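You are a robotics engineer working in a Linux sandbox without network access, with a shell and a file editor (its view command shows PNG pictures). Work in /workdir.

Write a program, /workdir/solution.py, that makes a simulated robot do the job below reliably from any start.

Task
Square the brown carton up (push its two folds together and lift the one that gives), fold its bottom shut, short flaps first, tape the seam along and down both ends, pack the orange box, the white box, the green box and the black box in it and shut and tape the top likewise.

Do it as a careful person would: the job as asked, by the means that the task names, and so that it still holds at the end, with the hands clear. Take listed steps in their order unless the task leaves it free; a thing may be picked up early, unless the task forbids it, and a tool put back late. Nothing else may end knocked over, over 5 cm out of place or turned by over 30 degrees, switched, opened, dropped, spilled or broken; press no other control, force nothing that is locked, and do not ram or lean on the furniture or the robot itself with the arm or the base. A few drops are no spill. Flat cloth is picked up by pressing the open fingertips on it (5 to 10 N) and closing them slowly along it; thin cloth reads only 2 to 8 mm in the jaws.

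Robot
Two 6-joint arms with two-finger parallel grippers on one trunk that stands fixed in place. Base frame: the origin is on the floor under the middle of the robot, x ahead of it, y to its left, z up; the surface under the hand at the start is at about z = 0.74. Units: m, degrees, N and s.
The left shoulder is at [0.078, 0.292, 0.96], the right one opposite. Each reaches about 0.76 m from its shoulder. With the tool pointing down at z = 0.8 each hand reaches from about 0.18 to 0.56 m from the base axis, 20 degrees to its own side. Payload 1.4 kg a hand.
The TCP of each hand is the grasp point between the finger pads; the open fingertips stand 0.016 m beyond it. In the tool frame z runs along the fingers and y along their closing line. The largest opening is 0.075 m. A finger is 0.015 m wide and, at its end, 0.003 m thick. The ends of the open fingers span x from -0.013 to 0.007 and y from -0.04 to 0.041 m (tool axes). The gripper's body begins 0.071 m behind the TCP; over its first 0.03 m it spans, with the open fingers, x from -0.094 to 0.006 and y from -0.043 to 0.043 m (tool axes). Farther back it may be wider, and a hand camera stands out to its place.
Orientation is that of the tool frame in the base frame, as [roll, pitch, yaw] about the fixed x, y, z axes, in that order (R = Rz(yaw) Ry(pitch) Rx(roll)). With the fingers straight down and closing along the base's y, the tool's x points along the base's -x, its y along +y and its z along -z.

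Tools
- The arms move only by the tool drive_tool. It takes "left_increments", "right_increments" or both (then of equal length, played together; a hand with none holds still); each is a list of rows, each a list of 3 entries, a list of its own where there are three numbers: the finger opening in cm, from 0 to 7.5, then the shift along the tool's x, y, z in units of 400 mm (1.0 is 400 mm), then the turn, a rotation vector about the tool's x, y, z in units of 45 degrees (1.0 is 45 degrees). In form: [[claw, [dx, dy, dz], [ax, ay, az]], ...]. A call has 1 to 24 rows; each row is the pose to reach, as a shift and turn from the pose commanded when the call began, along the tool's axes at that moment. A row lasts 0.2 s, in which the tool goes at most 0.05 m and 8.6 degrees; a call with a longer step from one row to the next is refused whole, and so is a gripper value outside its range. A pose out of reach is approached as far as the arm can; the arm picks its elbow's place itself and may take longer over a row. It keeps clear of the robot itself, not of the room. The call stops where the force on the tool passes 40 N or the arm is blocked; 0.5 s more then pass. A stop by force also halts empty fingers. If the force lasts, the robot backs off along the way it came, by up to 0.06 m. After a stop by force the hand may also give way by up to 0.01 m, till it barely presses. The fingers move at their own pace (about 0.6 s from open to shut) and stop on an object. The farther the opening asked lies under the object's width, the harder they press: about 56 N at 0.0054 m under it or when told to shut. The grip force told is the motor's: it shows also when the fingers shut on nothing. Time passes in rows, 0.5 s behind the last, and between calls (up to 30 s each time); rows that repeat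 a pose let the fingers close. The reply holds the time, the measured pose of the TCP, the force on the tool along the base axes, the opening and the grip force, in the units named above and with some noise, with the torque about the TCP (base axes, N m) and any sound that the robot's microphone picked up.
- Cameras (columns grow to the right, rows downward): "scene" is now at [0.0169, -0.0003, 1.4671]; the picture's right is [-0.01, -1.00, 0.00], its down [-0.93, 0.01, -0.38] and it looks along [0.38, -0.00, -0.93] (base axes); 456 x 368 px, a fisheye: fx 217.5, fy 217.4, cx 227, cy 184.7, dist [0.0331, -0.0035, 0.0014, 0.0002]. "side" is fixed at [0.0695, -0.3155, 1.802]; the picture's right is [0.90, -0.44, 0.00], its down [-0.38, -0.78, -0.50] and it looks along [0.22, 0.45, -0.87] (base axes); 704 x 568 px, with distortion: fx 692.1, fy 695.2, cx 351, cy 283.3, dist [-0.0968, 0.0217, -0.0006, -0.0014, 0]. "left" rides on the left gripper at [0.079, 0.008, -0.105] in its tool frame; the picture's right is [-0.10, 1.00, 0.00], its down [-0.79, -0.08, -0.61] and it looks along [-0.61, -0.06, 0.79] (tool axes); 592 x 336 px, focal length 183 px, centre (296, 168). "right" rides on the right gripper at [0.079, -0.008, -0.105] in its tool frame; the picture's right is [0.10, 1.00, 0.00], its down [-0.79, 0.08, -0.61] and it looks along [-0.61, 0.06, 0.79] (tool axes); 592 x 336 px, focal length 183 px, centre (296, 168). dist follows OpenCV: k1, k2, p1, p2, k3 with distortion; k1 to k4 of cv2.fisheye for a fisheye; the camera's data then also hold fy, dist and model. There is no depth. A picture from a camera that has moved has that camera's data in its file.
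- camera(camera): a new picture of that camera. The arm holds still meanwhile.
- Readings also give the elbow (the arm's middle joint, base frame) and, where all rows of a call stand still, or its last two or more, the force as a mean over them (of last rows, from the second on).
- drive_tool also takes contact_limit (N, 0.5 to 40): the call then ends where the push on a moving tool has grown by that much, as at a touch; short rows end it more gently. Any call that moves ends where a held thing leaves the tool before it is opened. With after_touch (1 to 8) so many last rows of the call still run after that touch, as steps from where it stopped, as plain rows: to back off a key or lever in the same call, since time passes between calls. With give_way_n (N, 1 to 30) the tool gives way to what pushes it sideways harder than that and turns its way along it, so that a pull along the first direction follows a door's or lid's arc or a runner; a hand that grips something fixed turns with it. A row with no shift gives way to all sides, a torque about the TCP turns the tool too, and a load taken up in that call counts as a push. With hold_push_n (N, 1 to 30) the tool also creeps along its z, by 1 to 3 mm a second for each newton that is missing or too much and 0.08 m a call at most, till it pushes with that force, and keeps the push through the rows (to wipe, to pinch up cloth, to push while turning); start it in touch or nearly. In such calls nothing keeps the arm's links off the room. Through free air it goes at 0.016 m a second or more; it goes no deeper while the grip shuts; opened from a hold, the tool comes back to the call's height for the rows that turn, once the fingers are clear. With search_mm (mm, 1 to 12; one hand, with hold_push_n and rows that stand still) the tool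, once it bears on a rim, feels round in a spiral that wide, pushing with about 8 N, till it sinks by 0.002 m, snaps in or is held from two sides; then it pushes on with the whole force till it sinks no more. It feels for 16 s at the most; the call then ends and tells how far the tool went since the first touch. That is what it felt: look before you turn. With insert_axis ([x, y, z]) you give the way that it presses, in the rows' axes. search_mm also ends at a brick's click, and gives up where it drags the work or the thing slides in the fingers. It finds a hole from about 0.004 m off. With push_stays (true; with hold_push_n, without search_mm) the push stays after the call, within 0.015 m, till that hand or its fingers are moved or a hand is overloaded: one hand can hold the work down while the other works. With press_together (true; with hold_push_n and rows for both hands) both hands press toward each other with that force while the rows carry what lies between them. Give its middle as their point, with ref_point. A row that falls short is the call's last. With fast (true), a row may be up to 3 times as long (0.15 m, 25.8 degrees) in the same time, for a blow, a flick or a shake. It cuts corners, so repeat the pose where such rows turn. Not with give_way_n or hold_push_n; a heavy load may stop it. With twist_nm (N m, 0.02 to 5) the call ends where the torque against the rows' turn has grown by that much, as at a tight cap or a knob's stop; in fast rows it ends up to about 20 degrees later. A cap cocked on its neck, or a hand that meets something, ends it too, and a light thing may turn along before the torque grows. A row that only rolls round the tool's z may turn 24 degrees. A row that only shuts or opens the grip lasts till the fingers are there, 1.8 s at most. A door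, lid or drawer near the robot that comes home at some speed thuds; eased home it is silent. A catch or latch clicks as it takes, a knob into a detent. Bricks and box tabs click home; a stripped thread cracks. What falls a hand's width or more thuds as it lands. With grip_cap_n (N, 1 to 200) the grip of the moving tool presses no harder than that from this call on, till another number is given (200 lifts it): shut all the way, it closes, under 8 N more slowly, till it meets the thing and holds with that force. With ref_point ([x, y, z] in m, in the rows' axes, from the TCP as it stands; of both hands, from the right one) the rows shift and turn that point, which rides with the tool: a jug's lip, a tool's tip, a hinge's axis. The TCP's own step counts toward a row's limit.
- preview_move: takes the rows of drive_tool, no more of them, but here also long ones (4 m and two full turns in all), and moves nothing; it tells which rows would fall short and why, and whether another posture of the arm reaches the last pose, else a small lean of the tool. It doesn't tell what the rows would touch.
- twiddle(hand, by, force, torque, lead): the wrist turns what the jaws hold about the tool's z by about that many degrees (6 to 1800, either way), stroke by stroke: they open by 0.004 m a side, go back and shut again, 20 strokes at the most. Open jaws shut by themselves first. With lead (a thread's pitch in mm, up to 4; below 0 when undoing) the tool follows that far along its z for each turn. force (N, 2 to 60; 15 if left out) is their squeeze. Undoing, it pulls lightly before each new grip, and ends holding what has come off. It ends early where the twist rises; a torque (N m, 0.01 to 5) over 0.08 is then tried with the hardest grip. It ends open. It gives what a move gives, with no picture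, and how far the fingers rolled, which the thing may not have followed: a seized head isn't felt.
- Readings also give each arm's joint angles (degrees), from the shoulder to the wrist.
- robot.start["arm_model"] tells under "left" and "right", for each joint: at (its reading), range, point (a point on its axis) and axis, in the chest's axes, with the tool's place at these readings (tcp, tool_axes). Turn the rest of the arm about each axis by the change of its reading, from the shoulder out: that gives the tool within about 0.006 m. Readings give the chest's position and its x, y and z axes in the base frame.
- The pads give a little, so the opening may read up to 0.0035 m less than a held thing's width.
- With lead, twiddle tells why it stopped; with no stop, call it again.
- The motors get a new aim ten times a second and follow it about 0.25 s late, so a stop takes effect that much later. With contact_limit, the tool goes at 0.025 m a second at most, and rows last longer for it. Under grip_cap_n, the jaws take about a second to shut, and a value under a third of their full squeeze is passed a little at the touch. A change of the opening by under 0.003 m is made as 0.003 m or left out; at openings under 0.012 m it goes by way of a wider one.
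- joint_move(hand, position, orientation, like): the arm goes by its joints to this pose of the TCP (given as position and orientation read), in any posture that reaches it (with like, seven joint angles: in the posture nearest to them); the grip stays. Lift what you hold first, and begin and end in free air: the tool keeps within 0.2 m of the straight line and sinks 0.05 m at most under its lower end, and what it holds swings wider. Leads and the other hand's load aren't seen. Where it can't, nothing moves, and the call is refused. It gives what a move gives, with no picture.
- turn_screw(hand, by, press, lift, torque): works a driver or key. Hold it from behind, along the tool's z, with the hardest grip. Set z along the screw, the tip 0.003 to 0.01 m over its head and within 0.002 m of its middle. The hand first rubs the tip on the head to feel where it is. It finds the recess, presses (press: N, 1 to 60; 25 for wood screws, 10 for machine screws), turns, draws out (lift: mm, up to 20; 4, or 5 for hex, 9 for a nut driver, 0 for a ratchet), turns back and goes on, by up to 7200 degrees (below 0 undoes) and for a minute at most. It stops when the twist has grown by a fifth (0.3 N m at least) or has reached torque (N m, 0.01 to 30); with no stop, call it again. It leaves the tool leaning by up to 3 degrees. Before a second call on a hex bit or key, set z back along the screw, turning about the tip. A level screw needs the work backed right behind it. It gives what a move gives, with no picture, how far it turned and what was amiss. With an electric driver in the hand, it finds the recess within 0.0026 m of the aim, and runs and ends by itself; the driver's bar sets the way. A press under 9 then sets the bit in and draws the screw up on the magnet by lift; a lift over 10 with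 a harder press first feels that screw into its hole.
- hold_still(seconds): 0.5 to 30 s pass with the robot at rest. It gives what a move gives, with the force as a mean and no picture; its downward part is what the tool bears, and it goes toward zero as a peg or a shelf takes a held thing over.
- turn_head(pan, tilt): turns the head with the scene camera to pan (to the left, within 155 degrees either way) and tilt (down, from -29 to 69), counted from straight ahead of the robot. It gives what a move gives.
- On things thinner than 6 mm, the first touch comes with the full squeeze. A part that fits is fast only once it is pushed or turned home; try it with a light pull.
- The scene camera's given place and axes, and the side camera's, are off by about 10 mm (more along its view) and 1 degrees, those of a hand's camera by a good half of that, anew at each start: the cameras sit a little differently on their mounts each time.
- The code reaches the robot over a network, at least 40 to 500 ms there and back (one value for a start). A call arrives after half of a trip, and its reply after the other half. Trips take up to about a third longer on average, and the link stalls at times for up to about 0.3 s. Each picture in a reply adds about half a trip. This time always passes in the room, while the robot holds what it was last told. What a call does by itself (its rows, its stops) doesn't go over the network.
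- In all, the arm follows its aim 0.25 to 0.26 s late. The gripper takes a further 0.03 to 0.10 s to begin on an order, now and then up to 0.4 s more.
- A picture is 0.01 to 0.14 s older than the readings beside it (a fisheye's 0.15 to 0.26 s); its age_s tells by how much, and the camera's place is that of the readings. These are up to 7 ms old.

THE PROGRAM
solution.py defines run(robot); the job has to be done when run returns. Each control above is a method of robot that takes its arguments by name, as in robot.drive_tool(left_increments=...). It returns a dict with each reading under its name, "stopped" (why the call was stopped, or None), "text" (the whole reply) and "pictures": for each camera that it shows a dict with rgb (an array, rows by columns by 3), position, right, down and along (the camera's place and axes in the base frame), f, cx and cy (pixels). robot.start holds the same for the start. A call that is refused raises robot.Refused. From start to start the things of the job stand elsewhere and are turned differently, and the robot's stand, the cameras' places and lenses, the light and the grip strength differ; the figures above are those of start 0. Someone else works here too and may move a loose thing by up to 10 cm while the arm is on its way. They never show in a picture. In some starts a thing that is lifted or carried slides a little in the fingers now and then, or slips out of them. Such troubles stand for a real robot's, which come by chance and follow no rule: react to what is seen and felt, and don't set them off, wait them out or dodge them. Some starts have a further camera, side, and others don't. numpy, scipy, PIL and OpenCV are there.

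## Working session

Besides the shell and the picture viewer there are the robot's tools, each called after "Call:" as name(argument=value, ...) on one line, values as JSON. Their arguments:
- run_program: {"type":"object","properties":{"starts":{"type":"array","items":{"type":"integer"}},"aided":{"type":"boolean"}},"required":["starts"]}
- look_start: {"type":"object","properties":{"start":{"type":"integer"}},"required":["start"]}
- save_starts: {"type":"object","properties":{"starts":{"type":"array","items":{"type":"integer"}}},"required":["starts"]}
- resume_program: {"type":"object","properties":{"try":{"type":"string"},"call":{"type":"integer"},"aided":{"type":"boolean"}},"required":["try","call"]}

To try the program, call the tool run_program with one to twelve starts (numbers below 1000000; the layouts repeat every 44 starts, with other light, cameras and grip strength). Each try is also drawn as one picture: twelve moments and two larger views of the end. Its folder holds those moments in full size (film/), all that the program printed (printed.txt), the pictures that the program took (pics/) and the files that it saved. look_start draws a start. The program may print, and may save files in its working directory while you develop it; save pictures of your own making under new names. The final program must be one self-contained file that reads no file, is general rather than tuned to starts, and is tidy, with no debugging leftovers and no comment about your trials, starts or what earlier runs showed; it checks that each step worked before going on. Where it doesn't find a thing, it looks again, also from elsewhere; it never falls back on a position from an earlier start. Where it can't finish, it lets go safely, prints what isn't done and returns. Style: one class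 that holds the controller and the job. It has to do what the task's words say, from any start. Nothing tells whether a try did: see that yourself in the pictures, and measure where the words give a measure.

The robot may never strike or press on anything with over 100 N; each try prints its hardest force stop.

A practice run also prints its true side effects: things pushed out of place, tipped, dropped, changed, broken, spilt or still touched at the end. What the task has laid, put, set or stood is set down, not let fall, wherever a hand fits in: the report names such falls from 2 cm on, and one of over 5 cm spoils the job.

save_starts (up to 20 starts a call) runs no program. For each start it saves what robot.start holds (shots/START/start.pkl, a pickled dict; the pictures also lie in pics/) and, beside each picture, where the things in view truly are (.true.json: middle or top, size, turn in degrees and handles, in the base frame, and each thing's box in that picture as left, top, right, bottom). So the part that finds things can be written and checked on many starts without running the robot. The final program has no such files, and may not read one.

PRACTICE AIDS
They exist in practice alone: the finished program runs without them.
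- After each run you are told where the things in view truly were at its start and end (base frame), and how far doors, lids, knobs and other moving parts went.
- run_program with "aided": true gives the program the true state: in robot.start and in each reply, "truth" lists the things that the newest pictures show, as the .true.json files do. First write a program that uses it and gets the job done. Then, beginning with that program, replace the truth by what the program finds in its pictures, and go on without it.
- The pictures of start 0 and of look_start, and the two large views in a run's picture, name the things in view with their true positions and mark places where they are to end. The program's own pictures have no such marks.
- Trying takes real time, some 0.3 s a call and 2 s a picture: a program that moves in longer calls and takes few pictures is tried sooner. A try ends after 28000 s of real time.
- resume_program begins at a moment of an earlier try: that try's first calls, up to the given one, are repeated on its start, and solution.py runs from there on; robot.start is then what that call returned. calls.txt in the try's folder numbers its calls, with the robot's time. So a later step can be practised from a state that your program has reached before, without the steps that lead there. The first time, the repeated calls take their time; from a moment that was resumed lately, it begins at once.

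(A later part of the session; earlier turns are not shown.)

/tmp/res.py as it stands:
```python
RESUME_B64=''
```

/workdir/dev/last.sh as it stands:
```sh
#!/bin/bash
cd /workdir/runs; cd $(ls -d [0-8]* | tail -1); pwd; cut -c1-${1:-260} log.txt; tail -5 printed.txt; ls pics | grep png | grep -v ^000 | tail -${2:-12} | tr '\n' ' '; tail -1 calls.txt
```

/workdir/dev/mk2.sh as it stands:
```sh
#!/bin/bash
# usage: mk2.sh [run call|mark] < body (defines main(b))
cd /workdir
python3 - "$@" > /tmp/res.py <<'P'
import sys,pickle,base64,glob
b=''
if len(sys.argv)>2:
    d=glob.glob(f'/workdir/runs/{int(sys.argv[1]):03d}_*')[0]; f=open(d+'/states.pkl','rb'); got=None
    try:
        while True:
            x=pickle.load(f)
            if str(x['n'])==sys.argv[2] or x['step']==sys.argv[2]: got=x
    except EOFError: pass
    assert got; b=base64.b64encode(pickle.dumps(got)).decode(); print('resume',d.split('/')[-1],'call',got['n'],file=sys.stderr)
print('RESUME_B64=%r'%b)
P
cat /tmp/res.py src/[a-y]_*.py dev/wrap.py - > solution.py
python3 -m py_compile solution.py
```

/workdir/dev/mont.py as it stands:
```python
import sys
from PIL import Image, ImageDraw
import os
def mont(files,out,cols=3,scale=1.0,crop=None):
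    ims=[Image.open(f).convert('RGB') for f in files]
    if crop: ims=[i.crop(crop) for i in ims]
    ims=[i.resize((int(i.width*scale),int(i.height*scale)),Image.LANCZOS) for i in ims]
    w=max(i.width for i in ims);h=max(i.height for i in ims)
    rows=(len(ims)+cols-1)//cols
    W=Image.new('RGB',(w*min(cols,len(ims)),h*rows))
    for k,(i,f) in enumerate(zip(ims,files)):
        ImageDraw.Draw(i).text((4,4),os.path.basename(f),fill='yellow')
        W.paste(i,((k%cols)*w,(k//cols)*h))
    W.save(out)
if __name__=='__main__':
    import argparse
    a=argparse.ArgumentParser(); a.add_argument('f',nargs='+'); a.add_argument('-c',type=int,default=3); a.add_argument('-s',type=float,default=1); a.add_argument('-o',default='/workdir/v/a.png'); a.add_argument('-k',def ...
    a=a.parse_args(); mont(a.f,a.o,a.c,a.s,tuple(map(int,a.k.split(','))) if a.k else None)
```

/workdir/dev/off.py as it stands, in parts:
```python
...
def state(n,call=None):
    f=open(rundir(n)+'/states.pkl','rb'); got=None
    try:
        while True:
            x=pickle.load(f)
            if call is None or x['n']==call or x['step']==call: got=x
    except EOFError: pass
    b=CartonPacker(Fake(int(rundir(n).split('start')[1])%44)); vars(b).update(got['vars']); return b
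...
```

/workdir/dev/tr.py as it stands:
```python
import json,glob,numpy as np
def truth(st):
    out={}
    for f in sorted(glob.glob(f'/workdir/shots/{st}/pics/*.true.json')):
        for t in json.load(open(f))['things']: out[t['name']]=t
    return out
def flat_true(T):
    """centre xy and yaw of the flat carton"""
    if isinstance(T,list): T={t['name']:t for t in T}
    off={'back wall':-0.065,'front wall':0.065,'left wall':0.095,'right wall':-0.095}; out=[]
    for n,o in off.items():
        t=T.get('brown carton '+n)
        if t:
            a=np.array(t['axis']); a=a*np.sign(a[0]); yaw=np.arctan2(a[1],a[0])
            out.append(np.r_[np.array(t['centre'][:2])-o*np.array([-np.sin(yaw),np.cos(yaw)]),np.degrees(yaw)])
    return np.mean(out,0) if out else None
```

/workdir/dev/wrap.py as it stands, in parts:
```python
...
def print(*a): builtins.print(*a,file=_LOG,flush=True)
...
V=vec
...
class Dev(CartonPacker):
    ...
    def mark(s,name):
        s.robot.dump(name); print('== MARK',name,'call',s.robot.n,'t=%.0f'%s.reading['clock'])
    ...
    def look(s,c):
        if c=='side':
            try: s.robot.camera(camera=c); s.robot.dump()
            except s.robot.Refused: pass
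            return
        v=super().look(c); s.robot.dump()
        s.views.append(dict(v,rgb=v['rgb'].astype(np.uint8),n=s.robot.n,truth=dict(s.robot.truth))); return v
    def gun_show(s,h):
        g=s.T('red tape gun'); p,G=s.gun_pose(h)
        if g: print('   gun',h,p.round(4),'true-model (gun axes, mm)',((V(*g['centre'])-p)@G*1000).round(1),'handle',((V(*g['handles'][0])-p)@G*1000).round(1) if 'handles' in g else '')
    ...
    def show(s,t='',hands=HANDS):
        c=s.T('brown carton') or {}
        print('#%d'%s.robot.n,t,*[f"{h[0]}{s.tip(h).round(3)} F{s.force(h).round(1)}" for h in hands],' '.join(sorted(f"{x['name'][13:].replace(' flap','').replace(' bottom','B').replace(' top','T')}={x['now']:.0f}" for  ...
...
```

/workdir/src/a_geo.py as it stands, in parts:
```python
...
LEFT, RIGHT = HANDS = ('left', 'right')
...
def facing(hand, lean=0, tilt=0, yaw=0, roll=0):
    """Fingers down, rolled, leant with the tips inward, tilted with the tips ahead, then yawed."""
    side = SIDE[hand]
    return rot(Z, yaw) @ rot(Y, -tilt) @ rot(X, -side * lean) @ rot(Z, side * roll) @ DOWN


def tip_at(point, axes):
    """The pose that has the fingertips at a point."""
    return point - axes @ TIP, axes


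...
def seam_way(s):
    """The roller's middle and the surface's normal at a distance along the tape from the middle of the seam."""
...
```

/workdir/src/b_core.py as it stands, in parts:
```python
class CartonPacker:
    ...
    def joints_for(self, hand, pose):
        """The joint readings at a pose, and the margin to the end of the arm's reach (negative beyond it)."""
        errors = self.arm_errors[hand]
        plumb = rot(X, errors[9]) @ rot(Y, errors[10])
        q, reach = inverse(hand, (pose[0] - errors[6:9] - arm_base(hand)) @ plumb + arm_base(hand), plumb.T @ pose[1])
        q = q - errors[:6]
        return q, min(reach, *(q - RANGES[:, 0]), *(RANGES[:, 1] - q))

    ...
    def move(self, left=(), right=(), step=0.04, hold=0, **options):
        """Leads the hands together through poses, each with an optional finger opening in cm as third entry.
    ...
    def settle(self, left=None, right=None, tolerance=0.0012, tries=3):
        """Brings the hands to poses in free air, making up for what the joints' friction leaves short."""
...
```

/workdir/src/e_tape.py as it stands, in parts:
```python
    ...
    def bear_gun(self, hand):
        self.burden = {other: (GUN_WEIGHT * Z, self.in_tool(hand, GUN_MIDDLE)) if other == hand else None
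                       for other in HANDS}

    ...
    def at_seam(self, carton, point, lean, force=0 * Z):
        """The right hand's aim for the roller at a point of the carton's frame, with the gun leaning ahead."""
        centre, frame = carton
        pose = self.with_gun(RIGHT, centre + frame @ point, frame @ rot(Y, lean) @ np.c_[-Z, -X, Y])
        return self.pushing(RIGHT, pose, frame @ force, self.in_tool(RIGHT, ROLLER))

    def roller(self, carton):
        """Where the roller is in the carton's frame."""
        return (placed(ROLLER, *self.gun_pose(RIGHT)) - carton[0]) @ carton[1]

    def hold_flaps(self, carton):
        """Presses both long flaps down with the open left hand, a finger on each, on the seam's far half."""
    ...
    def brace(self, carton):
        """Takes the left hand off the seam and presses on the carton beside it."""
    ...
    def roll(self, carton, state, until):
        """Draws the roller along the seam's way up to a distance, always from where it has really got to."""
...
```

```bash
cd /workdir; dev/last.sh 230
```

```text
/workdir/runs/044_start26
[0.3729 0.0149 0.5382] [2472 2336]
== MARK calibrated call 34 t=71
flat [0.3728 0.0149 0.5884] (None, np.float64(0.0), None)
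#39 touch l[0.369 0.192 0.739] F[-0.5  3.3 11.4] r[ 0.372 -0.163  0.739] F[-1.  -5.5 13.5]  [0.373, 0.078, 0.742] -89.0 0
flank [0.739  0.7384] [0.0006 0.0004]
flank [0.739  0.7384] [0.0002 0.0002]
flank [0.739  0.7384] [ 0.     -0.0007]
flank [0.739  0.7384] [-0.0004 -0.0008]
#44 pinch l[0.37  0.174 0.743] F[0.8 7.4 1. ] r[ 0.374 -0.145  0.746] F[ 0.4 -8.7  1.1]  [0.373, 0.079, 0.742] -89.0 0
#45 (8, 12) l[0.372 0.172 0.744] F[-1.1 12.6 -0. ] r[ 0.378 -0.142  0.774] F[ -0.1 -11.9  -0.7]  [0.376, 0.079, 0.75] -89.0 5
#46 (16, 20) l[0.372 0.17  0.744] F[-1.  21.2  1.9] r[ 0.378 -0.137  0.778] F[  1.8 -19.9   1.5] right wall=15 [0.376, 0.079, 0.742] -89.0 0
#47 (25, 30) l[0.372 0.168 0.744] F[-2.8 31.9  3.5] r[ 0.378 -0.133  0.782] F[ -1.2 -32.    6.8] right wall=17 [0.376, 0.079, 0.742] -89.0 0
#48 0.2832276379580367 l[0.372 0.182 0.741] F[1.8 6.4 4. ] r[ 0.377 -0.079  0.851] F[ 2.2 -7.2  5.8] right wall=57 [0.374, 0.086, 0.742] -89.0 0
#49 110 l[0.373 0.181 0.742] F[-1.2  4.1  0.4] r[0.372 0.031 0.859] F[-0.4 -3.5  5.1] leftT=5 right wall=121 [0.371, 0.067, 0.748] -90.0 4
#51 120 l[0.372 0.264 0.939] F[ 1.6  0.3 -0.6] r[0.374 0.049 0.845] F[-1.3 -0.8  2.7] right wall=129 [0.372, 0.066, 0.742] -91.0 0
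#52 128 l[0.372 0.264 0.939] F[ 1.4  0.3 -0.2] r[0.372 0.056 0.832] F[-3.2 -3.8  2.7] right wall=135 [0.372, 0.066, 0.742] -91.0 0
#53 133 l[0.372 0.264 0.939] F[ 1.6  0.6 -0.3] r[0.371 0.058 0.83 ] F[-1.4 -9.9 15. ] right wall=135 [0.372, 0.067, 0.742] -91.0 0
tube [0.3728 0.0709 0.    ] 0.8033525 [ 0.3717  0.0736 -1.1874 91.1149] [[87 81]] (None, np.float64(0.0), None)
== MARK squared call 58 t=142
#61 grasped l[0.312 0.077 0.908] F[ 0.2 -0.7 -0.5] r[ 0.176 -0.522  0.995] F[ 0.7 -0.8  0.4] backB=-23 right wall=94 [0.37, 0.067, 0.752] -88.0 9
0.0053
#62 hanging l[0.463 0.036 0.961] F[-2.4  1.  -1.2] r[ 0.176 -0.522  0.995] F[ 0.7 -1.5 -0.2] backB=-8 right wall=91 [0.364, -0.058, 0.874] -46.0 88
lowered True
#65 down l[0.46  0.035 0.938] F[2.  0.4 7.9] r[ 0.176 -0.522  0.995] F[ 0.6 -0.9  0.3] backB=-7 right wall=86 [0.356, -0.053, 0.856] -45.0 90
stood [  0.412  -0.003 -42.   ] 0.77640367 [  0.404   -0.0027 -45.9981  86.3663   0.0997   2.1925  -5.0232   0.0806] [[88 79]] (None, np.float64(0.0), None)
== MARK stood call 69 t=168
#74 (30, 2.5) l[0.332 0.043 0.934] F[-5.   5.   1.4] r[ 0.444 -0.075  0.937] F[-1.3 -5.3 -0.4] backB=-7 leftB=24 right wall=87 rightB=20 [0.353, -0.048, 0.851] -45.0 90
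#75 (90, 2.5) l[0.349 0.024 0.893] F[-1.2  1.5  4.3] r[ 0.425 -0.054  0.895] F[ 2.1 -1.4  4.2] backB=-7 leftB=96 right wall=87 rightB=93 [0.353, -0.048, 0.851] -45.0 90
#76 (135, 3) l[0.347 0.026 0.86 ] F[0.4 0.3 1.6] r[ 0.428 -0.063  0.857] F[2.2 1.9 2. ] backB=-7 leftB=133 right wall=87 rightB=137 [0.353, -0.048, 0.851] -45.0 90
#77 (165, 4) l[0.33  0.043 0.846] F[ 1.8 -0.9  0. ] r[ 0.441 -0.078  0.844] F[-0.7  4.7  3.7] backB=-7 leftB=164 right wall=87 rightB=162 [0.353, -0.049, 0.852] -45.0 90
short [  0.4056  -0.0007 -44.1186  86.0998  -0.7894  -5.0661] [[92 80]] (None, np.float64(0.0), None)
== MARK short call 82 t=206
#89 (20, 6) l[0.442 0.038 0.943] F[4.  3.8 1.1] r[ 0.371 -0.037  0.949] F[-5.9 -4.5  1.1] backB=17 frontB=22 leftB=104 right wall=87 rightB=104 [0.355, -0.049, 0.851] -43.0 90
#90 (45, 5) l[0.43  0.026 0.933] F[6.5 4.4 4.1] r[ 0.383 -0.025  0.937] F[-3.5 -5.   3.2] backB=42 frontB=46 leftB=104 right wall=87 rightB=104 [0.355, -0.049, 0.851] -43.0 90
#91 (92, 6) l[0.419 0.014 0.9  ] F[ 0.5  2.6 10.1] r[ 0.392 -0.015  0.898] F[-0.2 -1.8  6. ] backB=91 frontB=91 frontT=4 leftB=104 right wall=87 rightB=104 [0.353, -0.051, 0.851] -43.0 90
long [  0.4029  -0.0027 -43.5945  85.7902  52.8061  53.0167] [[78 74]] (None, np.float64(0.0), None)
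#97  l[0.169 0.526 0.998] F[0.  0.8 1.4] r[ 0.178 -0.523  0.994] F[-1.1  2.3 -1.2]  [0.354, -0.05, 0.851] -43.0 90
== MARK creased call 97 t=242
gun width 0.0217
   gun left [0.4199 0.3295 0.9732] true-model (gun axes, mm) [-6.2 -0.4 -3.9] handle [-99.1 -19.   -1. ]
== MARK gun call 105 t=255
gun width 0.0217
   gun left [0.4343 0.0255 1.083 ] true-model (gun axes, mm) [ 4.7  0.6 -0.8] handle [-88.3 -17.5  -1.7]
   gun right [0.4341 0.0259 1.0834] true-model (gun axes, mm) [ 5.1  0.7 -1.2] handle [-88.  -17.3  -1.8]
   gun right [0.4354 0.0258 1.0888] true-model (gun axes, mm) [ 6.   5.3 -1.8] handle [-87.4 -14.1  -1.5]
== MARK handed call 123 t=279
   gun right [0.2576 0.1383 1.12  ] true-model (gun axes, mm) [ 5.8 -1.1 -3.7] handle [-88.4 -18.5  -3. ]
== MARK upright call 126 t=284
088_scene.png 103_scene.png 119_scene.png 120_side.png 128_side.png 134_side.png 135_scene.png 136_right.png 142_side.png 147_side.png 150_side.png 151_scene.png 126 284.4 s camera
```

```bash
cd /workdir/runs/044_start26/pics; python3 ../../../dev/mont.py 142_side.png 150_side.png 136_right.png 151_scene.png -c 2 -s 0.85
```

```text
(no output)
```

View /workdir/v/a.png

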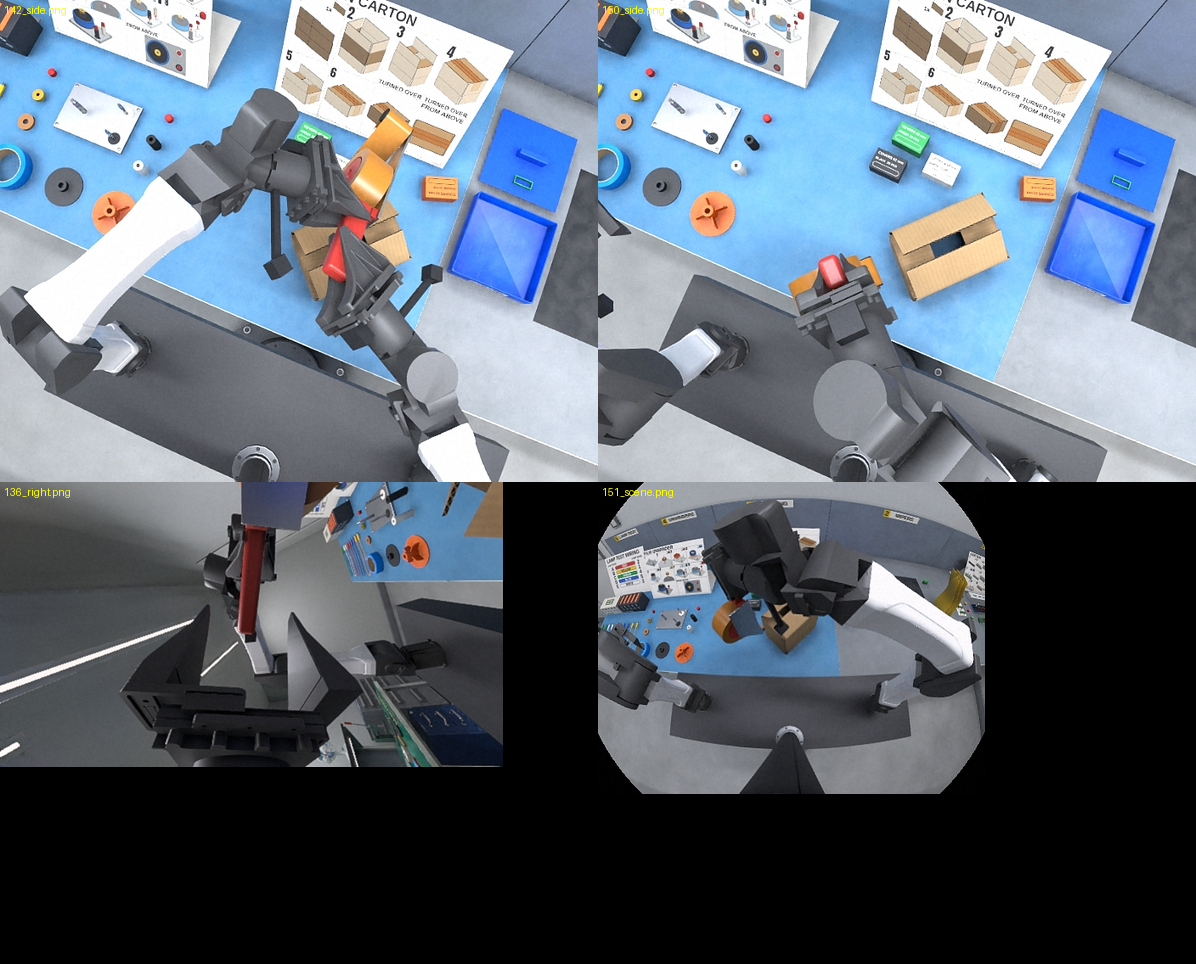

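```bash
cd /workdir
dev/mk2.sh 44 upright <<'E'
def main(b):
    c=b.carton; g,R=b.gun_hold[RIGHT]; b.gun_hold[RIGHT]=(g-V(0.005,0,-0.004),R); b.bear_gun(RIGHT)
    b.hold_flaps(c); b.show('hold'); b.look('side'); b.gun_show(RIGHT)
    p,n=seam_way(-0.165); print(p)
    b.move(right=b.at_seam(c,p+0.035*n,0)); b.settle(right=b.at_seam(c,p+0.012*n,0)); print(b.roller(c))
    for f in (1.5,4):
        b.move(right=b.at_seam(c,p,0,-f*n),step=0.006,hold=2); print(b.roller(c))
    b.st=dict(error=((b.roller(c)-p)@n)*n,goal=None,drag=2.0,side=0.0); b.look('side'); b.mark('touch')
    b.roll(c,b.st,-0.05); b.look('side'); b.show(); b.mark('started')
    b.brace(c); b.look('side'); b.show('brace'); b.mark('braced')
    b.roll(c,b.st,0.08); b.look('side'); b.show(); b.gun_show(RIGHT); b.mark('far')
    b.roll(c,b.st,0.16); b.look('side'); b.show(); b.gun_show(RIGHT); b.mark('down')
E
python3 dev/dry.py 44 126
```

```text
== MARK touch call 137 t=16
== MARK started call 140 t=21
== MARK braced call 145 t=27
== MARK far call 151 t=38
== MARK down call 212 t=149 dry okresume 044_start26 call 126
```

Call:
resume_program(try="044_start26", call=126, aided=true)

```text
start 26: the program ran to its end; ended at 472 s after 93 calls; force stops 0; side effects: ct gun is still touched; picture: runs/045_start26/film.png
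truly, at the start (base frame, m): orange box middle [0.62, -0.148, 0.757], turned 109.0 degrees; brown carton inside top [0.333, 0.078, 0.808], turned -89.0 degrees; white box middle [0.574, 0.067, 0.757], turned -93.0 degrees; green box middle [0.615, 0.157, 0.757], turned -96.0 degrees; black box middle [0.54, 0.18, 0.757], turned -93.0 degrees; brown carton back bottom flap middle [0.295, -0.052, 0.75], turned to 0.0 degrees (shut 90.0, open 0.0); brown carton back wall middle [0.374, -0.051, 0.75], turned to 178.0 degrees (shut 90.0, open 0.0); brown carton front bottom flap middle [0.294, 0.078, 0.742], turned to 0.0 degrees (shut 90.0, open 0.0); brown carton left bottom flap middle [0.298, 0.108, 0.748], turned to 0.0 degrees (shut 90.0, open 0.0); red tape gun middle [0.409, 0.329, 0.769], turned 10.0 degrees; brown carton back top flap middle [0.453, -0.051, 0.75], turned to 0.0 degrees (shut 90.0, open 0.0); brown carton left wall middle [0.373, 0.109, 0.748], turned to 2.0 degrees (shut 90.0, open 0.0); brown carton left top flap middle [0.447, 0.109, 0.748], turned to 0.0 degrees (shut 90.0, open 0.0); brown carton front top flap middle [0.452, 0.079, 0.742], turned to 0.0 degrees (shut 90.0, open 0.0); white guide roller middle [0.405, 0.485, 0.762], turned -90.0 degrees; roll hub middle [0.29, 0.505, 0.756], turned -90.0 degrees
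truly, at the end (base frame, m): brown carton middle [0.684, -0.238, 0.883], turned -27.0 degrees; orange box middle [0.781, -0.207, 0.757], turned 65.0 degrees; brown carton inside top [0.732, -0.186, 0.916], turned -27.0 degrees; white box middle [0.574, 0.067, 0.757], turned -93.0 degrees; green box middle [0.615, 0.157, 0.757], turned -96.0 degrees; black box middle [0.54, 0.18, 0.757], turned -93.0 degrees; brown carton left wall middle [0.638, -0.139, 0.931], turned to 91.9 degrees (shut 90.0, open 0.0); brown carton left bottom flap middle [0.68, -0.159, 0.946], turned to 98.5 degrees (shut 90.0, open 0.0); red tape gun middle [0.56, -0.136, 0.904], turned 128.0 degrees; brown carton left top flap middle [0.607, -0.125, 0.864], turned to 7.0 degrees (shut 90.0, open 0.0); brown carton front bottom flap middle [0.726, -0.228, 0.939], turned to 52.9 degrees (shut 90.0, open 0.0); brown carton back bottom flap middle [0.758, -0.154, 0.94], turned to 52.6 degrees (shut 90.0, open 0.0); brown carton front top flap middle [0.649, -0.222, 0.814], turned to 0.1 degrees (shut 90.0, open 0.0); brown carton back wall middle [0.74, -0.117, 0.882], turned to 88.1 degrees (shut 90.0, open 0.0); brown carton right bottom flap middle [0.778, -0.211, 0.883], turned to 97.5 degrees (shut 90.0, open 0.0); brown carton back top flap middle [0.704, -0.101, 0.814], turned to 1.1 degrees (shut 90.0, open 0.0)
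truly, parts that move: brown carton back bottom flap turns from 90 (shut) to 0 (open) degrees: 0 at the start, -22.8 to 90.8 on the way, 52.6 at the end; brown carton back wall turns from 90 (shut) to 0 (open) degrees: 178 at the start, 45 to 178 on the way, 88.1 at the end; brown carton front bottom flap turns from 90 (shut) to 0 (open) degrees: 0 at the start, -1.5 to 90.8 on the way, 52.9 at the end; brown carton left bottom flap turns from 90 (shut) to 0 (open) degrees: 0 at the start, 0 to 163.9 on the way, 98.5 at the end; brown carton back top flap turns from 90 (shut) to 0 (open) degrees: 0 at the start, -2 to 1.1 on the way, 1.1 at the end; brown carton left wall turns from 90 (shut) to 0 (open) degrees: 2 at the start, 2 to 135 on the way, 91.9 at the end; brown carton left top flap turns from 90 (shut) to 0 (open) degrees: 0 at the start, 0 to 12.5 on the way, 7 at the end; brown carton front top flap turns from 90 (shut) to 0 (open) degrees: 0 at the start, -0.6 to 5.2 on the way, 0.1 at the end
```

```bash
cd /workdir; dev/last.sh 200
```

```text
/workdir/runs/045_start26
#132 hold l[0.427 0.187 0.907] F[-0.1 -0.8  2.5] r[0.281 0.137 1.209] F[-0.5 -1.6 -5.2] backB=53 frontB=53 frontT=2 leftB=102 [0.354, -0.05, 0.851] -43.0 90
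   gun right [0.2552 0.1354 1.1154] true-model (gun axes, mm) [ 0.4 -0.2  1. ] handle [-92.9 -18.3   1. ]
[-0.111   0.      0.0013]
[-0.1226  0.0003  0.0018]
[-0.0957 -0.0015  0.0002]
[-0.0675 -0.0049  0.0041]
== MARK touch call 141 t=308
#141 s -0.1620 off -0.0000 y -0.0049 drag 2.0 side 0.0 r[0.326 0.096 1.085] F[-0.   1.1 -4.6] backB=53 frontB=53 leftB=101 rightB=101 [0.383, -0.081, 0.851] -42.0 90
#142 s -0.0600 off -0.0188 y 0.0128 drag 2.0 side 0.2 r[0.365 0.067 1.123] F[ 0.4  0.  -5.9] backB=53 frontB=53 leftB=101 rightB=101 [0.417, -0.113, 0.851] -45.0 90
#143 s -0.0375 off -0.0184 y -0.0279 drag 0.5 side -0.4 r[0.399 0.014 1.116] F[-1.6 -2.1 -6.8] backB=53 frontB=53 leftB=100 rightB=100 [0.432, -0.137, 0.851] -42.0 90
#144  l[0.427 0.188 0.907] F[-0.3  0.3 -0.1] r[0.399 0.014 1.116] F[-1.6 -2.1 -6.8] backB=53 frontB=53 leftB=100 rightB=100 [0.432, -0.137, 0.851] -42.0 90
== MARK started call 144 t=314
!! joint limit left -1.7 [ 46.  76.  10.  90.  46. -35.]
#151 brace l[0.418 0.252 0.922] F[-0.8  0.5  0.6] r[0.399 0.014 1.117] F[-1.1 -0.4 -4.3] backB=53 frontB=53 leftB=100 rightB=100 [0.432, -0.137, 0.851] -42.0 90
== MARK braced call 151 t=328
#151 s -0.0380 off -0.0178 y -0.0275 drag 0.5 side -0.4 r[0.399 0.014 1.117] F[-1.1 -0.4 -4.3] backB=53 frontB=53 leftB=100 rightB=100 [0.432, -0.137, 0.851] -42.0 90
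#152 s -0.0185 off -0.0138 y -0.0198 drag 0.5 side 1.0 r[ 0.436 -0.016  1.111] F[-2.3 -0.9 -5. ] backB=53 frontB=53 leftB=100 rightB=100 [0.444, -0.162, 0.861] -35.0 90
#153 s 0.0095 off -0.0074 y -0.0046 drag 0.5 side 2.0 r[ 0.472 -0.044  1.109] F[-3.   0.3 -5.5] backB=53 frontB=53 leftB=100 rightB=100 [0.47, -0.18, 0.872] -36.0 89
#154 s 0.0330 off -0.0039 y 0.0012 drag 0.5 side 2.2 r[ 0.518 -0.084  1.102] F[-3.7  1.2 -4.4] backB=53 frontB=53 leftB=100 rightB=100 [0.491, -0.184, 0.876] -42.0 89
#155 s 0.0470 off 0.0023 y 0.0031 drag 0.5 side 2.1 r[ 0.552 -0.116  1.094] F[-6.   2.6 -5. ] backB=53 frontB=53 leftB=100 rightB=100 [0.508, -0.19, 0.88] -41.0 89
#156 s 0.0790 off -0.0042 y 0.0079 drag 0.8 side 2.0 r[ 0.58  -0.14   1.087] F[-5.3  1.1 -4.5] backB=53 frontB=53 leftB=99 leftT=4 rightB=99 [0.566, -0.2, 0.883] -34.0 89
#157 s 0.0880 off 0.0081 y 0.0064 drag 0.5 side 1.6 r[ 0.608 -0.167  1.08 ] F[-6.8  2.1  0.1] backB=53 frontB=53 leftB=99 leftT=2 rightB=98 [0.572, -0.205, 0.883] -33.0 88
#158  l[0.418 0.252 0.921] F[-1.1 -1.1  0.6] r[ 0.608 -0.167  1.08 ] F[-6.8  2.1  0.1] backB=53 frontB=53 leftB=99 leftT=2 right wall=87 rightB=98 [0.573, -0.205, 0.883] -33.0 88
   gun right [ 0.5392 -0.132   1.0207] true-model (gun axes, mm) [2.3 4.5 3.7] handle [-90.5 -14.3   2.3]
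== MARK far call 158 t=342
#158 s 0.0880 off 0.0081 y 0.0064 drag 0.5 side 1.6 r[ 0.608 -0.167  1.08 ] F[-6.8  2.1  0.1] backB=53 frontB=53 leftB=99 leftT=2 right wall=87 rightB=98 [0.573, -0.205, 0.883] -33.0 88
#159 s 0.0895 off 0.0106 y 0.0053 drag 0.7 side 1.3 r[ 0.611 -0.171  1.081] F[-6.9  3.  -1.3] backB=53 frontB=53 leftB=99 leftT=2 right wall=87 rightB=98 [0.573, -0.206, 0.884] -33.0 87
#160 s 0.0885 off 0.0077 y 0.0037 drag 1.0 side 1.0 r[ 0.61  -0.171  1.077] F[-5.2  2.3 -2.2] backB=53 frontB=53 leftB=99 leftT=4 right wall=87 rightB=98 [0.575, -0.208, 0.884] -32.0 87
#161 s 0.0900 off 0.0079 y 0.0034 drag 1.4 side 0.8 r[ 0.611 -0.172  1.077] F[-2.7  2.3 -1.4] backB=53 frontB=53 leftB=99 leftT=5 right wall=87 rightB=98 [0.575, -0.209, 0.884] -32.0 87
#162 s 0.0905 off 0.0078 y 0.0033 drag 1.7 side 0.6 r[ 0.611 -0.173  1.077] F[-3.4  2.7 -1.4] backB=53 frontB=53 leftB=99 leftT=5 right wall=87 rightB=98 [0.575, -0.209, 0.884] -32.0 87
#163 s 0.0915 off 0.0073 y 0.0031 drag 2.0 side 0.5 r[ 0.611 -0.173  1.077] F[-7.1  3.5 -1.4] backB=53 frontB=53 leftB=99 leftT=6 right wall=87 rightB=98 [0.576, -0.209, 0.884] -32.0 87
#164 s 0.0925 off 0.0081 y 0.0035 drag 2.3 side 0.3 r[ 0.613 -0.174  1.078] F[-7.9  3.5 -2.1] backB=53 frontB=53 leftB=99 leftT=7 right wall=87 rightB=98 [0.576, -0.21, 0.884] -32.0 87
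#165 s 0.0935 off 0.0083 y 0.0036 drag 2.6 side 0.2 r[ 0.613 -0.175  1.078] F[-0.9  1.   1.2] backB=53 frontB=53 leftB=99 leftT=7 right wall=87 rightB=98 [0.577, -0.21, 0.884] -32.0 87
#166 s 0.0940 off 0.0081 y 0.0031 drag 2.8 side -0.0 r[ 0.613 -0.175  1.077] F[-5.6  3.3 -0.6] backB=53 frontB=53 leftB=99 leftT=7 right wall=87 rightB=98 [0.577, -0.21, 0.884] -32.0 87
#167 s 0.0955 off 0.0084 y 0.0031 drag 3.1 side -0.2 r[ 0.614 -0.176  1.078] F[-7.2  3.6 -2.7] backB=53 frontB=53 leftB=99 leftT=8 right wall=87 rightB=98 [0.577, -0.211, 0.884] -31.0 86
#168 s 0.0960 off 0.0085 y 0.0023 drag 3.3 side -0.3 r[ 0.615 -0.177  1.078] F[-8.2  3.6 -1.5] backB=53 frontB=53 leftB=99 leftT=9 right wall=87 rightB=98 [0.578, -0.212, 0.884] -31.0 86
#169 s 0.0965 off 0.0082 y 0.0018 drag 3.6 side -0.5 r[ 0.615 -0.178  1.077] F[-1.6  3.8  3.1] backB=53 frontB=53 leftB=99 leftT=9 right wall=87 rightB=98 [0.578, -0.212, 0.884] -31.0 86
#170 s 0.0965 off 0.0080 y 0.0018 drag 3.9 side -0.5 r[ 0.615 -0.178  1.077] F[-6.1  2.5 -0.3] backB=53 frontB=53 leftB=99 leftT=9 right wall=87 rightB=98 [0.578, -0.212, 0.884] -31.0 86
#171 s 0.1120 off 0.0051 y 0.0042 drag 4.2 side -0.6 r[ 0.621 -0.183  1.071] F[-7.2  2.4 -4.4] backB=53 frontB=53 leftB=99 leftT=12 right wall=87 rightB=98 [0.607, -0.218, 0.884] -26.0 85
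#172 s 0.0950 off -0.0133 y -0.0105 drag 3.7 side -0.8 r[ 0.615 -0.184  1.051] F[ 1.5  0.2 -2.9] backB=53 frontB=53 leftB=99 right wall=87 rightB=98 [0.626, -0.221, 0.881] -13.0 89
#173 s 0.1260 off 0.0259 y 0.0074 drag 4.9 side -0.3 r[ 0.631 -0.191  1.062] F[-2.6  0.3 -5. ] backB=53 frontB=53 leftB=99 leftT=9 right wall=87 rightB=98 [0.651, -0.23, 0.883] -12.0 88
#174 s 0.0825 off -0.0264 y -0.0167 drag 3.6 side -0.7 r[ 0.61  -0.181  1.032] F[-5.1  0.5 -6.2] backB=53 frontB=53 leftB=99 right wall=87 rightB=98 [0.63, -0.223, 0.878] -13.0 89
#175 s 0.1290 off 0.0382 y 0.0160 drag 6.0 side 0.1 r[ 0.633 -0.189  1.065] F[-0.6  0.3 -4.5] backB=53 frontB=53 leftB=99 leftT=12 right wall=87 rightB=98 [0.653, -0.236, 0.883] -17.0 85
#176 s 0.1380 off -0.0315 y -0.0183 drag 4.2 side -0.7 r[ 0.608 -0.18   1.025] F[-4.5  0.5 -4.9] backB=53 frontB=53 leftB=99 right wall=87 rightB=98 [0.629, -0.22, 0.875] -17.0 89
#177 s 0.0700 off -0.0392 y -0.0216 drag 4.4 side 0.3 r[ 0.604 -0.178  1.014] F[ 0.1 -0.8 -2.8] backB=53 frontB=53 leftB=99 right wall=90 rightB=98 [0.63, -0.216, 0.875] -19.0 90
#178 s 0.1240 off 0.0454 y 0.0262 drag 6.0 side 1.3 r[ 0.63  -0.182  1.053] F[-0.6  1.4 -1.8] backB=53 frontB=53 leftB=99 leftT=3 rightB=98 [0.673, -0.231, 0.885] -24.0 90
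#179 s 0.1345 off -0.0203 y -0.0112 drag 4.1 side 0.0 r[ 0.614 -0.182  1.01 ] F[-2.6  0.5 -4.2] backB=53 frontB=53 leftB=99 right wall=88 rightB=98 [0.644, -0.221, 0.88] -21.0 89
#180 s 0.0740 off -0.0353 y -0.0184 drag 4.1 side 0.6 r[ 0.606 -0.178  0.996] F[ 0.5 -0.6 -1.8] backB=53 frontB=53 leftB=99 right wall=88 rightB=98 [0.646, -0.221, 0.88] -21.0 89
#181 s 0.1250 off 0.0564 y 0.0293 drag 6.0 side 1.5 r[ 0.637 -0.186  1.032] F[ 0.4  1.4 -2.8] backB=53 frontB=53 leftB=99 leftT=6 rightB=98 [0.687, -0.242, 0.884] -26.0 88
#182 s 0.1330 off -0.0236 y -0.0112 drag 4.2 side 0.1 r[ 0.612 -0.18   0.99 ] F[-0.5  0.6 -3. ] backB=53 frontB=53 leftB=99 right wall=87 rightB=98 [0.656, -0.226, 0.878] -25.0 89
#183 s 0.0720 off -0.0277 y -0.0177 drag 4.3 side 0.6 r[ 0.605 -0.176  0.983] F[-1.5  0.5 -0.3] backB=53 frontB=55 leftB=99 right wall=88 rightB=98 [0.652, -0.223, 0.877] -25.0 89
#184 s 0.1200 off 0.0464 y 0.0290 drag 6.0 side 1.5 r[ 0.633 -0.182  1.019] F[ 0.6  1.5 -0.2] backB=53 frontB=53 leftB=99 leftT=6 rightB=98 [0.685, -0.233, 0.884] -29.0 91
#185 s 0.0900 off -0.0155 y -0.0081 drag 4.4 side 0.0 r[ 0.612 -0.179  0.988] F[-0.8  1.1 -0.3] backB=53 frontB=55 leftB=99 right wall=88 rightB=98 [0.659, -0.225, 0.879] -26.0 89
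#186 s 0.1190 off 0.0417 y 0.0231 drag 6.0 side 0.4 r[ 0.634 -0.187  1.016] F[-2.3  1.9 -1.7] backB=53 frontB=53 leftB=99 leftT=3 rightB=98 [0.683, -0.235, 0.884] -28.0 90
#187 s 0.0880 off -0.0152 y -0.0102 drag 4.9 side -0.7 r[ 0.611 -0.179  0.987] F[-4.9  2.  -0.9] backB=53 frontB=55 leftB=99 right wall=88 rightB=98 [0.659, -0.226, 0.879] -25.0 89
#188 s 0.1210 off 0.0410 y 0.0210 drag 6.0 side -0.2 r[ 0.634 -0.188  1.013] F[-4.7  1.7 -3.3] backB=53 frontB=53 leftB=99 leftT=2 rightB=98 [0.684, -0.237, 0.884] -27.0 90
#189 s 0.0815 off -0.0153 y -0.0155 drag 4.7 side -1.2 r[ 0.607 -0.178  0.984] F[-5.3  1.7 -0.5] backB=53 frontB=55 leftB=99 rightB=98 [0.658, -0.227, 0.878] -25.0 89
#190 s 0.1235 off 0.0408 y 0.0207 drag 6.0 side -0.5 r[ 0.632 -0.187  1.012] F[-3.6  1.4 -2.2] backB=53 frontB=53 leftB=99 leftT=3 rightB=98 [0.684, -0.237, 0.884] -27.0 90
#191 s 0.0750 off -0.0158 y -0.0168 drag 4.5 side -1.5 r[ 0.604 -0.177  0.981] F[-3.7  1.8  0.4] backB=53 frontB=57 leftB=99 rightB=98 [0.657, -0.226, 0.878] -25.0 89
#192 s 0.1220 off 0.0355 y 0.0209 drag 6.0 side -0.7 r[ 0.629 -0.183  1.004] F[0.5 0.3 0. ] backB=53 frontB=53 leftB=99 leftT=4 rightB=98 [0.681, -0.235, 0.883] -27.0 90
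#193 s 0.0735 off -0.0115 y -0.0164 drag 4.4 side -1.7 r[ 0.603 -0.175  0.976] F[-3.2  2.6  0.5] backB=53 frontB=63 leftB=99 rightB=98 [0.659, -0.228, 0.878] -25.0 89
#194 s 0.1240 off 0.0320 y 0.0175 drag 6.0 side -0.9 r[ 0.626 -0.182  0.994] F[0.5 1.5 0. ] backB=53 frontB=53 leftB=99 leftT=7 rightB=98 [0.68, -0.236, 0.883] -26.0 90
#195 s 0.0655 off -0.0079 y -0.0184 drag 4.2 side -1.8 r[ 0.598 -0.172  0.971] F[-6.2  2.9  1.6] backB=53 frontB=60 leftB=99 rightB=98 [0.659, -0.228, 0.877] -25.0 89
#196 s 0.1250 off 0.0335 y 0.0192 drag 6.0 side -0.8 r[ 0.622 -0.177  0.992] F[-0.8  1.7 -1.9] backB=53 frontB=53 leftB=99 leftT=8 rightB=98 [0.68, -0.236, 0.883] -26.0 90
#197 s 0.0640 off -0.0061 y -0.0207 drag 4.0 side -1.8 r[ 0.597 -0.172  0.967] F[-3.5  2.8  3.8] backB=53 frontB=61 leftB=99 rightB=98 [0.659, -0.228, 0.877] -25.0 89
#198 s 0.1255 off 0.0343 y 0.0189 drag 6.0 side -0.8 r[ 0.621 -0.177  0.988] F[ 1.3  0.5 -1.4] backB=53 frontB=53 leftB=99 leftT=9 rightB=98 [0.681, -0.237, 0.883] -26.0 90
#199 s 0.0630 off -0.0052 y -0.0189 drag 3.9 side -1.7 r[ 0.597 -0.171  0.964] F[-6.2  2.4  4.5] backB=53 frontB=59 leftB=99 rightB=98 [0.661, -0.23, 0.877] -25.0 90
#200 s 0.1265 off 0.0355 y 0.0190 drag 6.0 side -0.8 r[ 0.62  -0.176  0.985] F[ 1.2  0.9 -1.1] backB=53 frontB=53 leftB=99 leftT=10 rightB=98 [0.682, -0.238, 0.883] -25.0 90
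#201 s 0.0595 off -0.0040 y -0.0202 drag 3.8 side -1.7 r[ 0.595 -0.169  0.961] F[-5.7  3.8  5.9] backB=53 frontB=59 leftB=99 rightB=98 [0.661, -0.23, 0.877] -25.0 90
#202 s 0.1270 off 0.0375 y 0.0190 drag 6.0 side -0.7 r[ 0.617 -0.173  0.984] F[ 1.   1.  -1.9] backB=53 frontB=53 leftB=99 leftT=9 rightB=98 [0.683, -0.239, 0.883] -25.0 90
#203 s 0.0590 off -0.0036 y -0.0199 drag 3.6 side -1.7 r[ 0.594 -0.169  0.96 ] F[-4.5  2.6  4.7] backB=53 frontB=58 leftB=99 rightB=98 [0.662, -0.23, 0.877] -25.0 90
#204 s 0.1260 off 0.0380 y 0.0190 drag 6.0 side -0.7 r[ 0.617 -0.173  0.984] F[-0.4 -0.1 -2.5] backB=53 frontB=53 leftB=99 leftT=9 rightB=98 [0.684, -0.24, 0.883] -25.0 90
#205 s 0.0610 off -0.0025 y -0.0188 drag 3.6 side -1.6 r[ 0.595 -0.169  0.96 ] F[-6.7  2.3  5.9] backB=53 frontB=56 leftB=99 rightB=98 [0.663, -0.231, 0.877] -25.0 90
#206 s 0.1265 off 0.0383 y 0.0178 drag 6.0 side -0.7 r[ 0.619 -0.176  0.98 ] F[ 0.   1.2 -2.2] backB=53 frontB=53 leftB=98 leftT=10 rightB=98 [0.685, -0.242, 0.884] -24.0 90
#207 s 0.0575 off -0.0015 y -0.0201 drag 3.7 side -1.6 r[ 0.594 -0.169  0.957] F[-4.6  1.8  6.1] backB=53 frontB=53 leftB=98 rightB=98 [0.666, -0.233, 0.878] -25.0 90
#208 s 0.1275 off 0.0394 y 0.0196 drag 6.0 side -0.6 r[ 0.616 -0.171  0.981] F[ 1.8  0.7 -1.7] backB=53 frontB=53 leftB=98 leftT=9 rightB=98 [0.686, -0.241, 0.883] -25.0 90
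#209 s 0.0540 off 0.0008 y -0.0232 drag 3.5 side -1.5 r[ 0.592 -0.168  0.956] F[-4.8  2.6  7.2] backB=53 frontB=53 leftB=98 rightB=98 [0.665, -0.232, 0.878] -25.0 90
#210 s 0.1265 off 0.0405 y 0.0214 drag 6.0 side -0.4 r[ 0.613 -0.167  0.984] F[ 1.7  0.9 -2.9] backB=53 frontB=53 leftB=98 leftT=7 rightB=98 [0.684, -0.238, 0.883] -27.0 91
#211 s 0.0585 off -0.0007 y -0.0205 drag 3.4 side -1.5 r[ 0.593 -0.169  0.959] F[-5.4  2.9  6.2] backB=53 frontB=55 leftB=98 rightB=98 [0.663, -0.231, 0.877] -25.0 90
#212 s 0.1260 off 0.0387 y 0.0212 drag 6.0 side -0.4 r[ 0.617 -0.172  0.982] F[-0.6  0.7 -3.2] backB=53 frontB=53 leftB=98 leftT=9 rightB=98 [0.684, -0.239, 0.883] -26.0 91
#213 s 0.0610 off -0.0013 y -0.0191 drag 3.6 side -1.5 r[ 0.595 -0.169  0.959] F[-6.9  3.6  5.6] backB=53 frontB=54 leftB=98 rightB=98 [0.664, -0.231, 0.877] -25.0 90
#214 s 0.1260 off 0.0377 y 0.0197 drag 6.0 side -0.5 r[ 0.619 -0.175  0.979] F[ 1.4  0.1 -2.1] backB=53 frontB=53 leftB=98 leftT=10 rightB=98 [0.686, -0.24, 0.883] -26.0 91
#215 s 0.0570 off -0.0010 y -0.0211 drag 3.7 side -1.5 r[ 0.593 -0.169  0.956] F[-6.6  2.4  5.9] backB=53 frontB=53 leftB=98 rightB=98 [0.666, -0.232, 0.878] -25.0 90
#216 s 0.1255 off 0.0409 y 0.0223 drag 6.0 side -0.5 r[ 0.617 -0.17   0.982] F[ 1.3  1.  -2.3] backB=53 frontB=53 leftB=98 leftT=9 rightB=98 [0.688, -0.24, 0.883] -27.0 91
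#217 s 0.0550 off 0.0008 y -0.0219 drag 3.6 side -1.6 r[ 0.593 -0.168  0.955] F[-7.1  3.8  5.5] backB=53 frontB=53 leftB=98 rightB=98 [0.666, -0.231, 0.878] -26.0 90
#219  l[0.418 0.253 0.92 ] F[ 0.6  0.2 -0.5] r[ 0.613 -0.169  0.984] F[ 1.8  1.  -2.6] backB=53 frontB=53 leftB=98 leftT=7 rightB=98 [0.684, -0.238, 0.883] -27.0 91
   gun right [ 0.5618 -0.1407  0.9057] true-model (gun axes, mm) [3.7 3.4 1.8] handle [-89.7 -15.6   2. ]
== MARK down call 219 t=471
156_scene.png 163_side.png 172_side.png 175_side.png 183_side.png 191_side.png 258_side.png 219 471.3 s camera
```

```bash
cd /workdir; python3 - <<'E'
import json
for i,l in enumerate(open('runs/045_start26/calls.jsonl')):
    d=json.loads(l); r=d['r']
    if i<6: print(d['n'],d['name'],r.get('left_position'),r.get('left_orientation'),r.get('left_joint angles'),[k for k in r if not k.startswith(('left_','right_'))])
exec(open('/workdir/dev/off.py').read())
b=state(45,'touch'); c=b.carton; print(c[0],b.aim[LEFT][0],b.command[LEFT][0])
R=facing(LEFT,0,45,-85.6); print(b.joints_for(LEFT,tip_at(c[0]+c[1]@(0.05,0,0.1),R)))
E
cd runs/045_start26/pics; python3 ../../../dev/mont.py 163_side.png -s 0.8
```

```text
127 drive_tool [0.4613, 0.0336, 1.0011] [-175.2, 40.6, 111.1] [26.3, 28.4, 0.0, 68.9, 53.6, 60.0, -36.4] ['stopped', 'clock', 'left hand out of reach, approached as far as the arm can', "left joints allow a turn about the tool's z of", 'chest position', 'chest axes', 'head pan, tilt', 'truth']
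128 drive_tool [0.4591, 0.0361, 0.9565] [-175.0, 40.2, 111.1] [26.2, 28.0, 0.0, 79.6, 43.9, 59.9, -36.7] ['stopped', 'clock', "left joints allow a turn about the tool's z of", 'chest position', 'chest axes', 'head pan, tilt', 'truth']
129 drive_tool [0.4599, 0.0282, 0.9604] [-176.0, 41.1, 109.1] [26.9, 28.2, 0.0, 78.8, 43.7, 59.6, -37.3] ['stopped', 'clock', 'left hand out of reach, approached as far as the arm can', "left joints allow a turn about the tool's z of", 'chest position', 'chest axes', 'head pan, tilt', 'truth']
130 drive_tool [0.4598, 0.028, 0.9603] [-176.0, 41.1, 109.1] [27.0, 28.2, 0.0, 78.8, 43.6, 59.6, -37.3] ['stopped', 'clock', 'left hand out of reach, approached as far as the arm can', "left joints allow a turn about the tool's z of", 'chest position', 'chest axes', 'head pan, tilt', 'truth']
131 drive_tool [0.4598, 0.028, 0.9603] [-176.0, 41.1, 109.1] [27.0, 28.2, 0.0, 78.8, 43.6, 59.6, -37.3] ['stopped', 'clock', 'left hand out of reach, approached as far as the arm can', "left joints allow a turn about the tool's z of", 'chest position', 'chest axes', 'head pan, tilt', 'truth']
132 drive_tool [0.4219, 0.1939, 0.919] [-171.7, 25.0, 136.0] [10.8, 16.8, 0.0, 99.5, 46.9, 69.5, -32.0] ['stopped', 'clock', "left joints allow a turn about the tool's z of", 'chest position', 'chest axes', 'head pan, tilt', 'truth']
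[ 0.4029 -0.0027  0.851 ] [0.4218 0.0005 0.8854] [ 0.4218 -0.0019  0.8848]
(array([ 33.0163,  31.068 ,  75.4152,  42.997 ,  56.9005, -40.2019]), np.float64(45.00301905909485))
```

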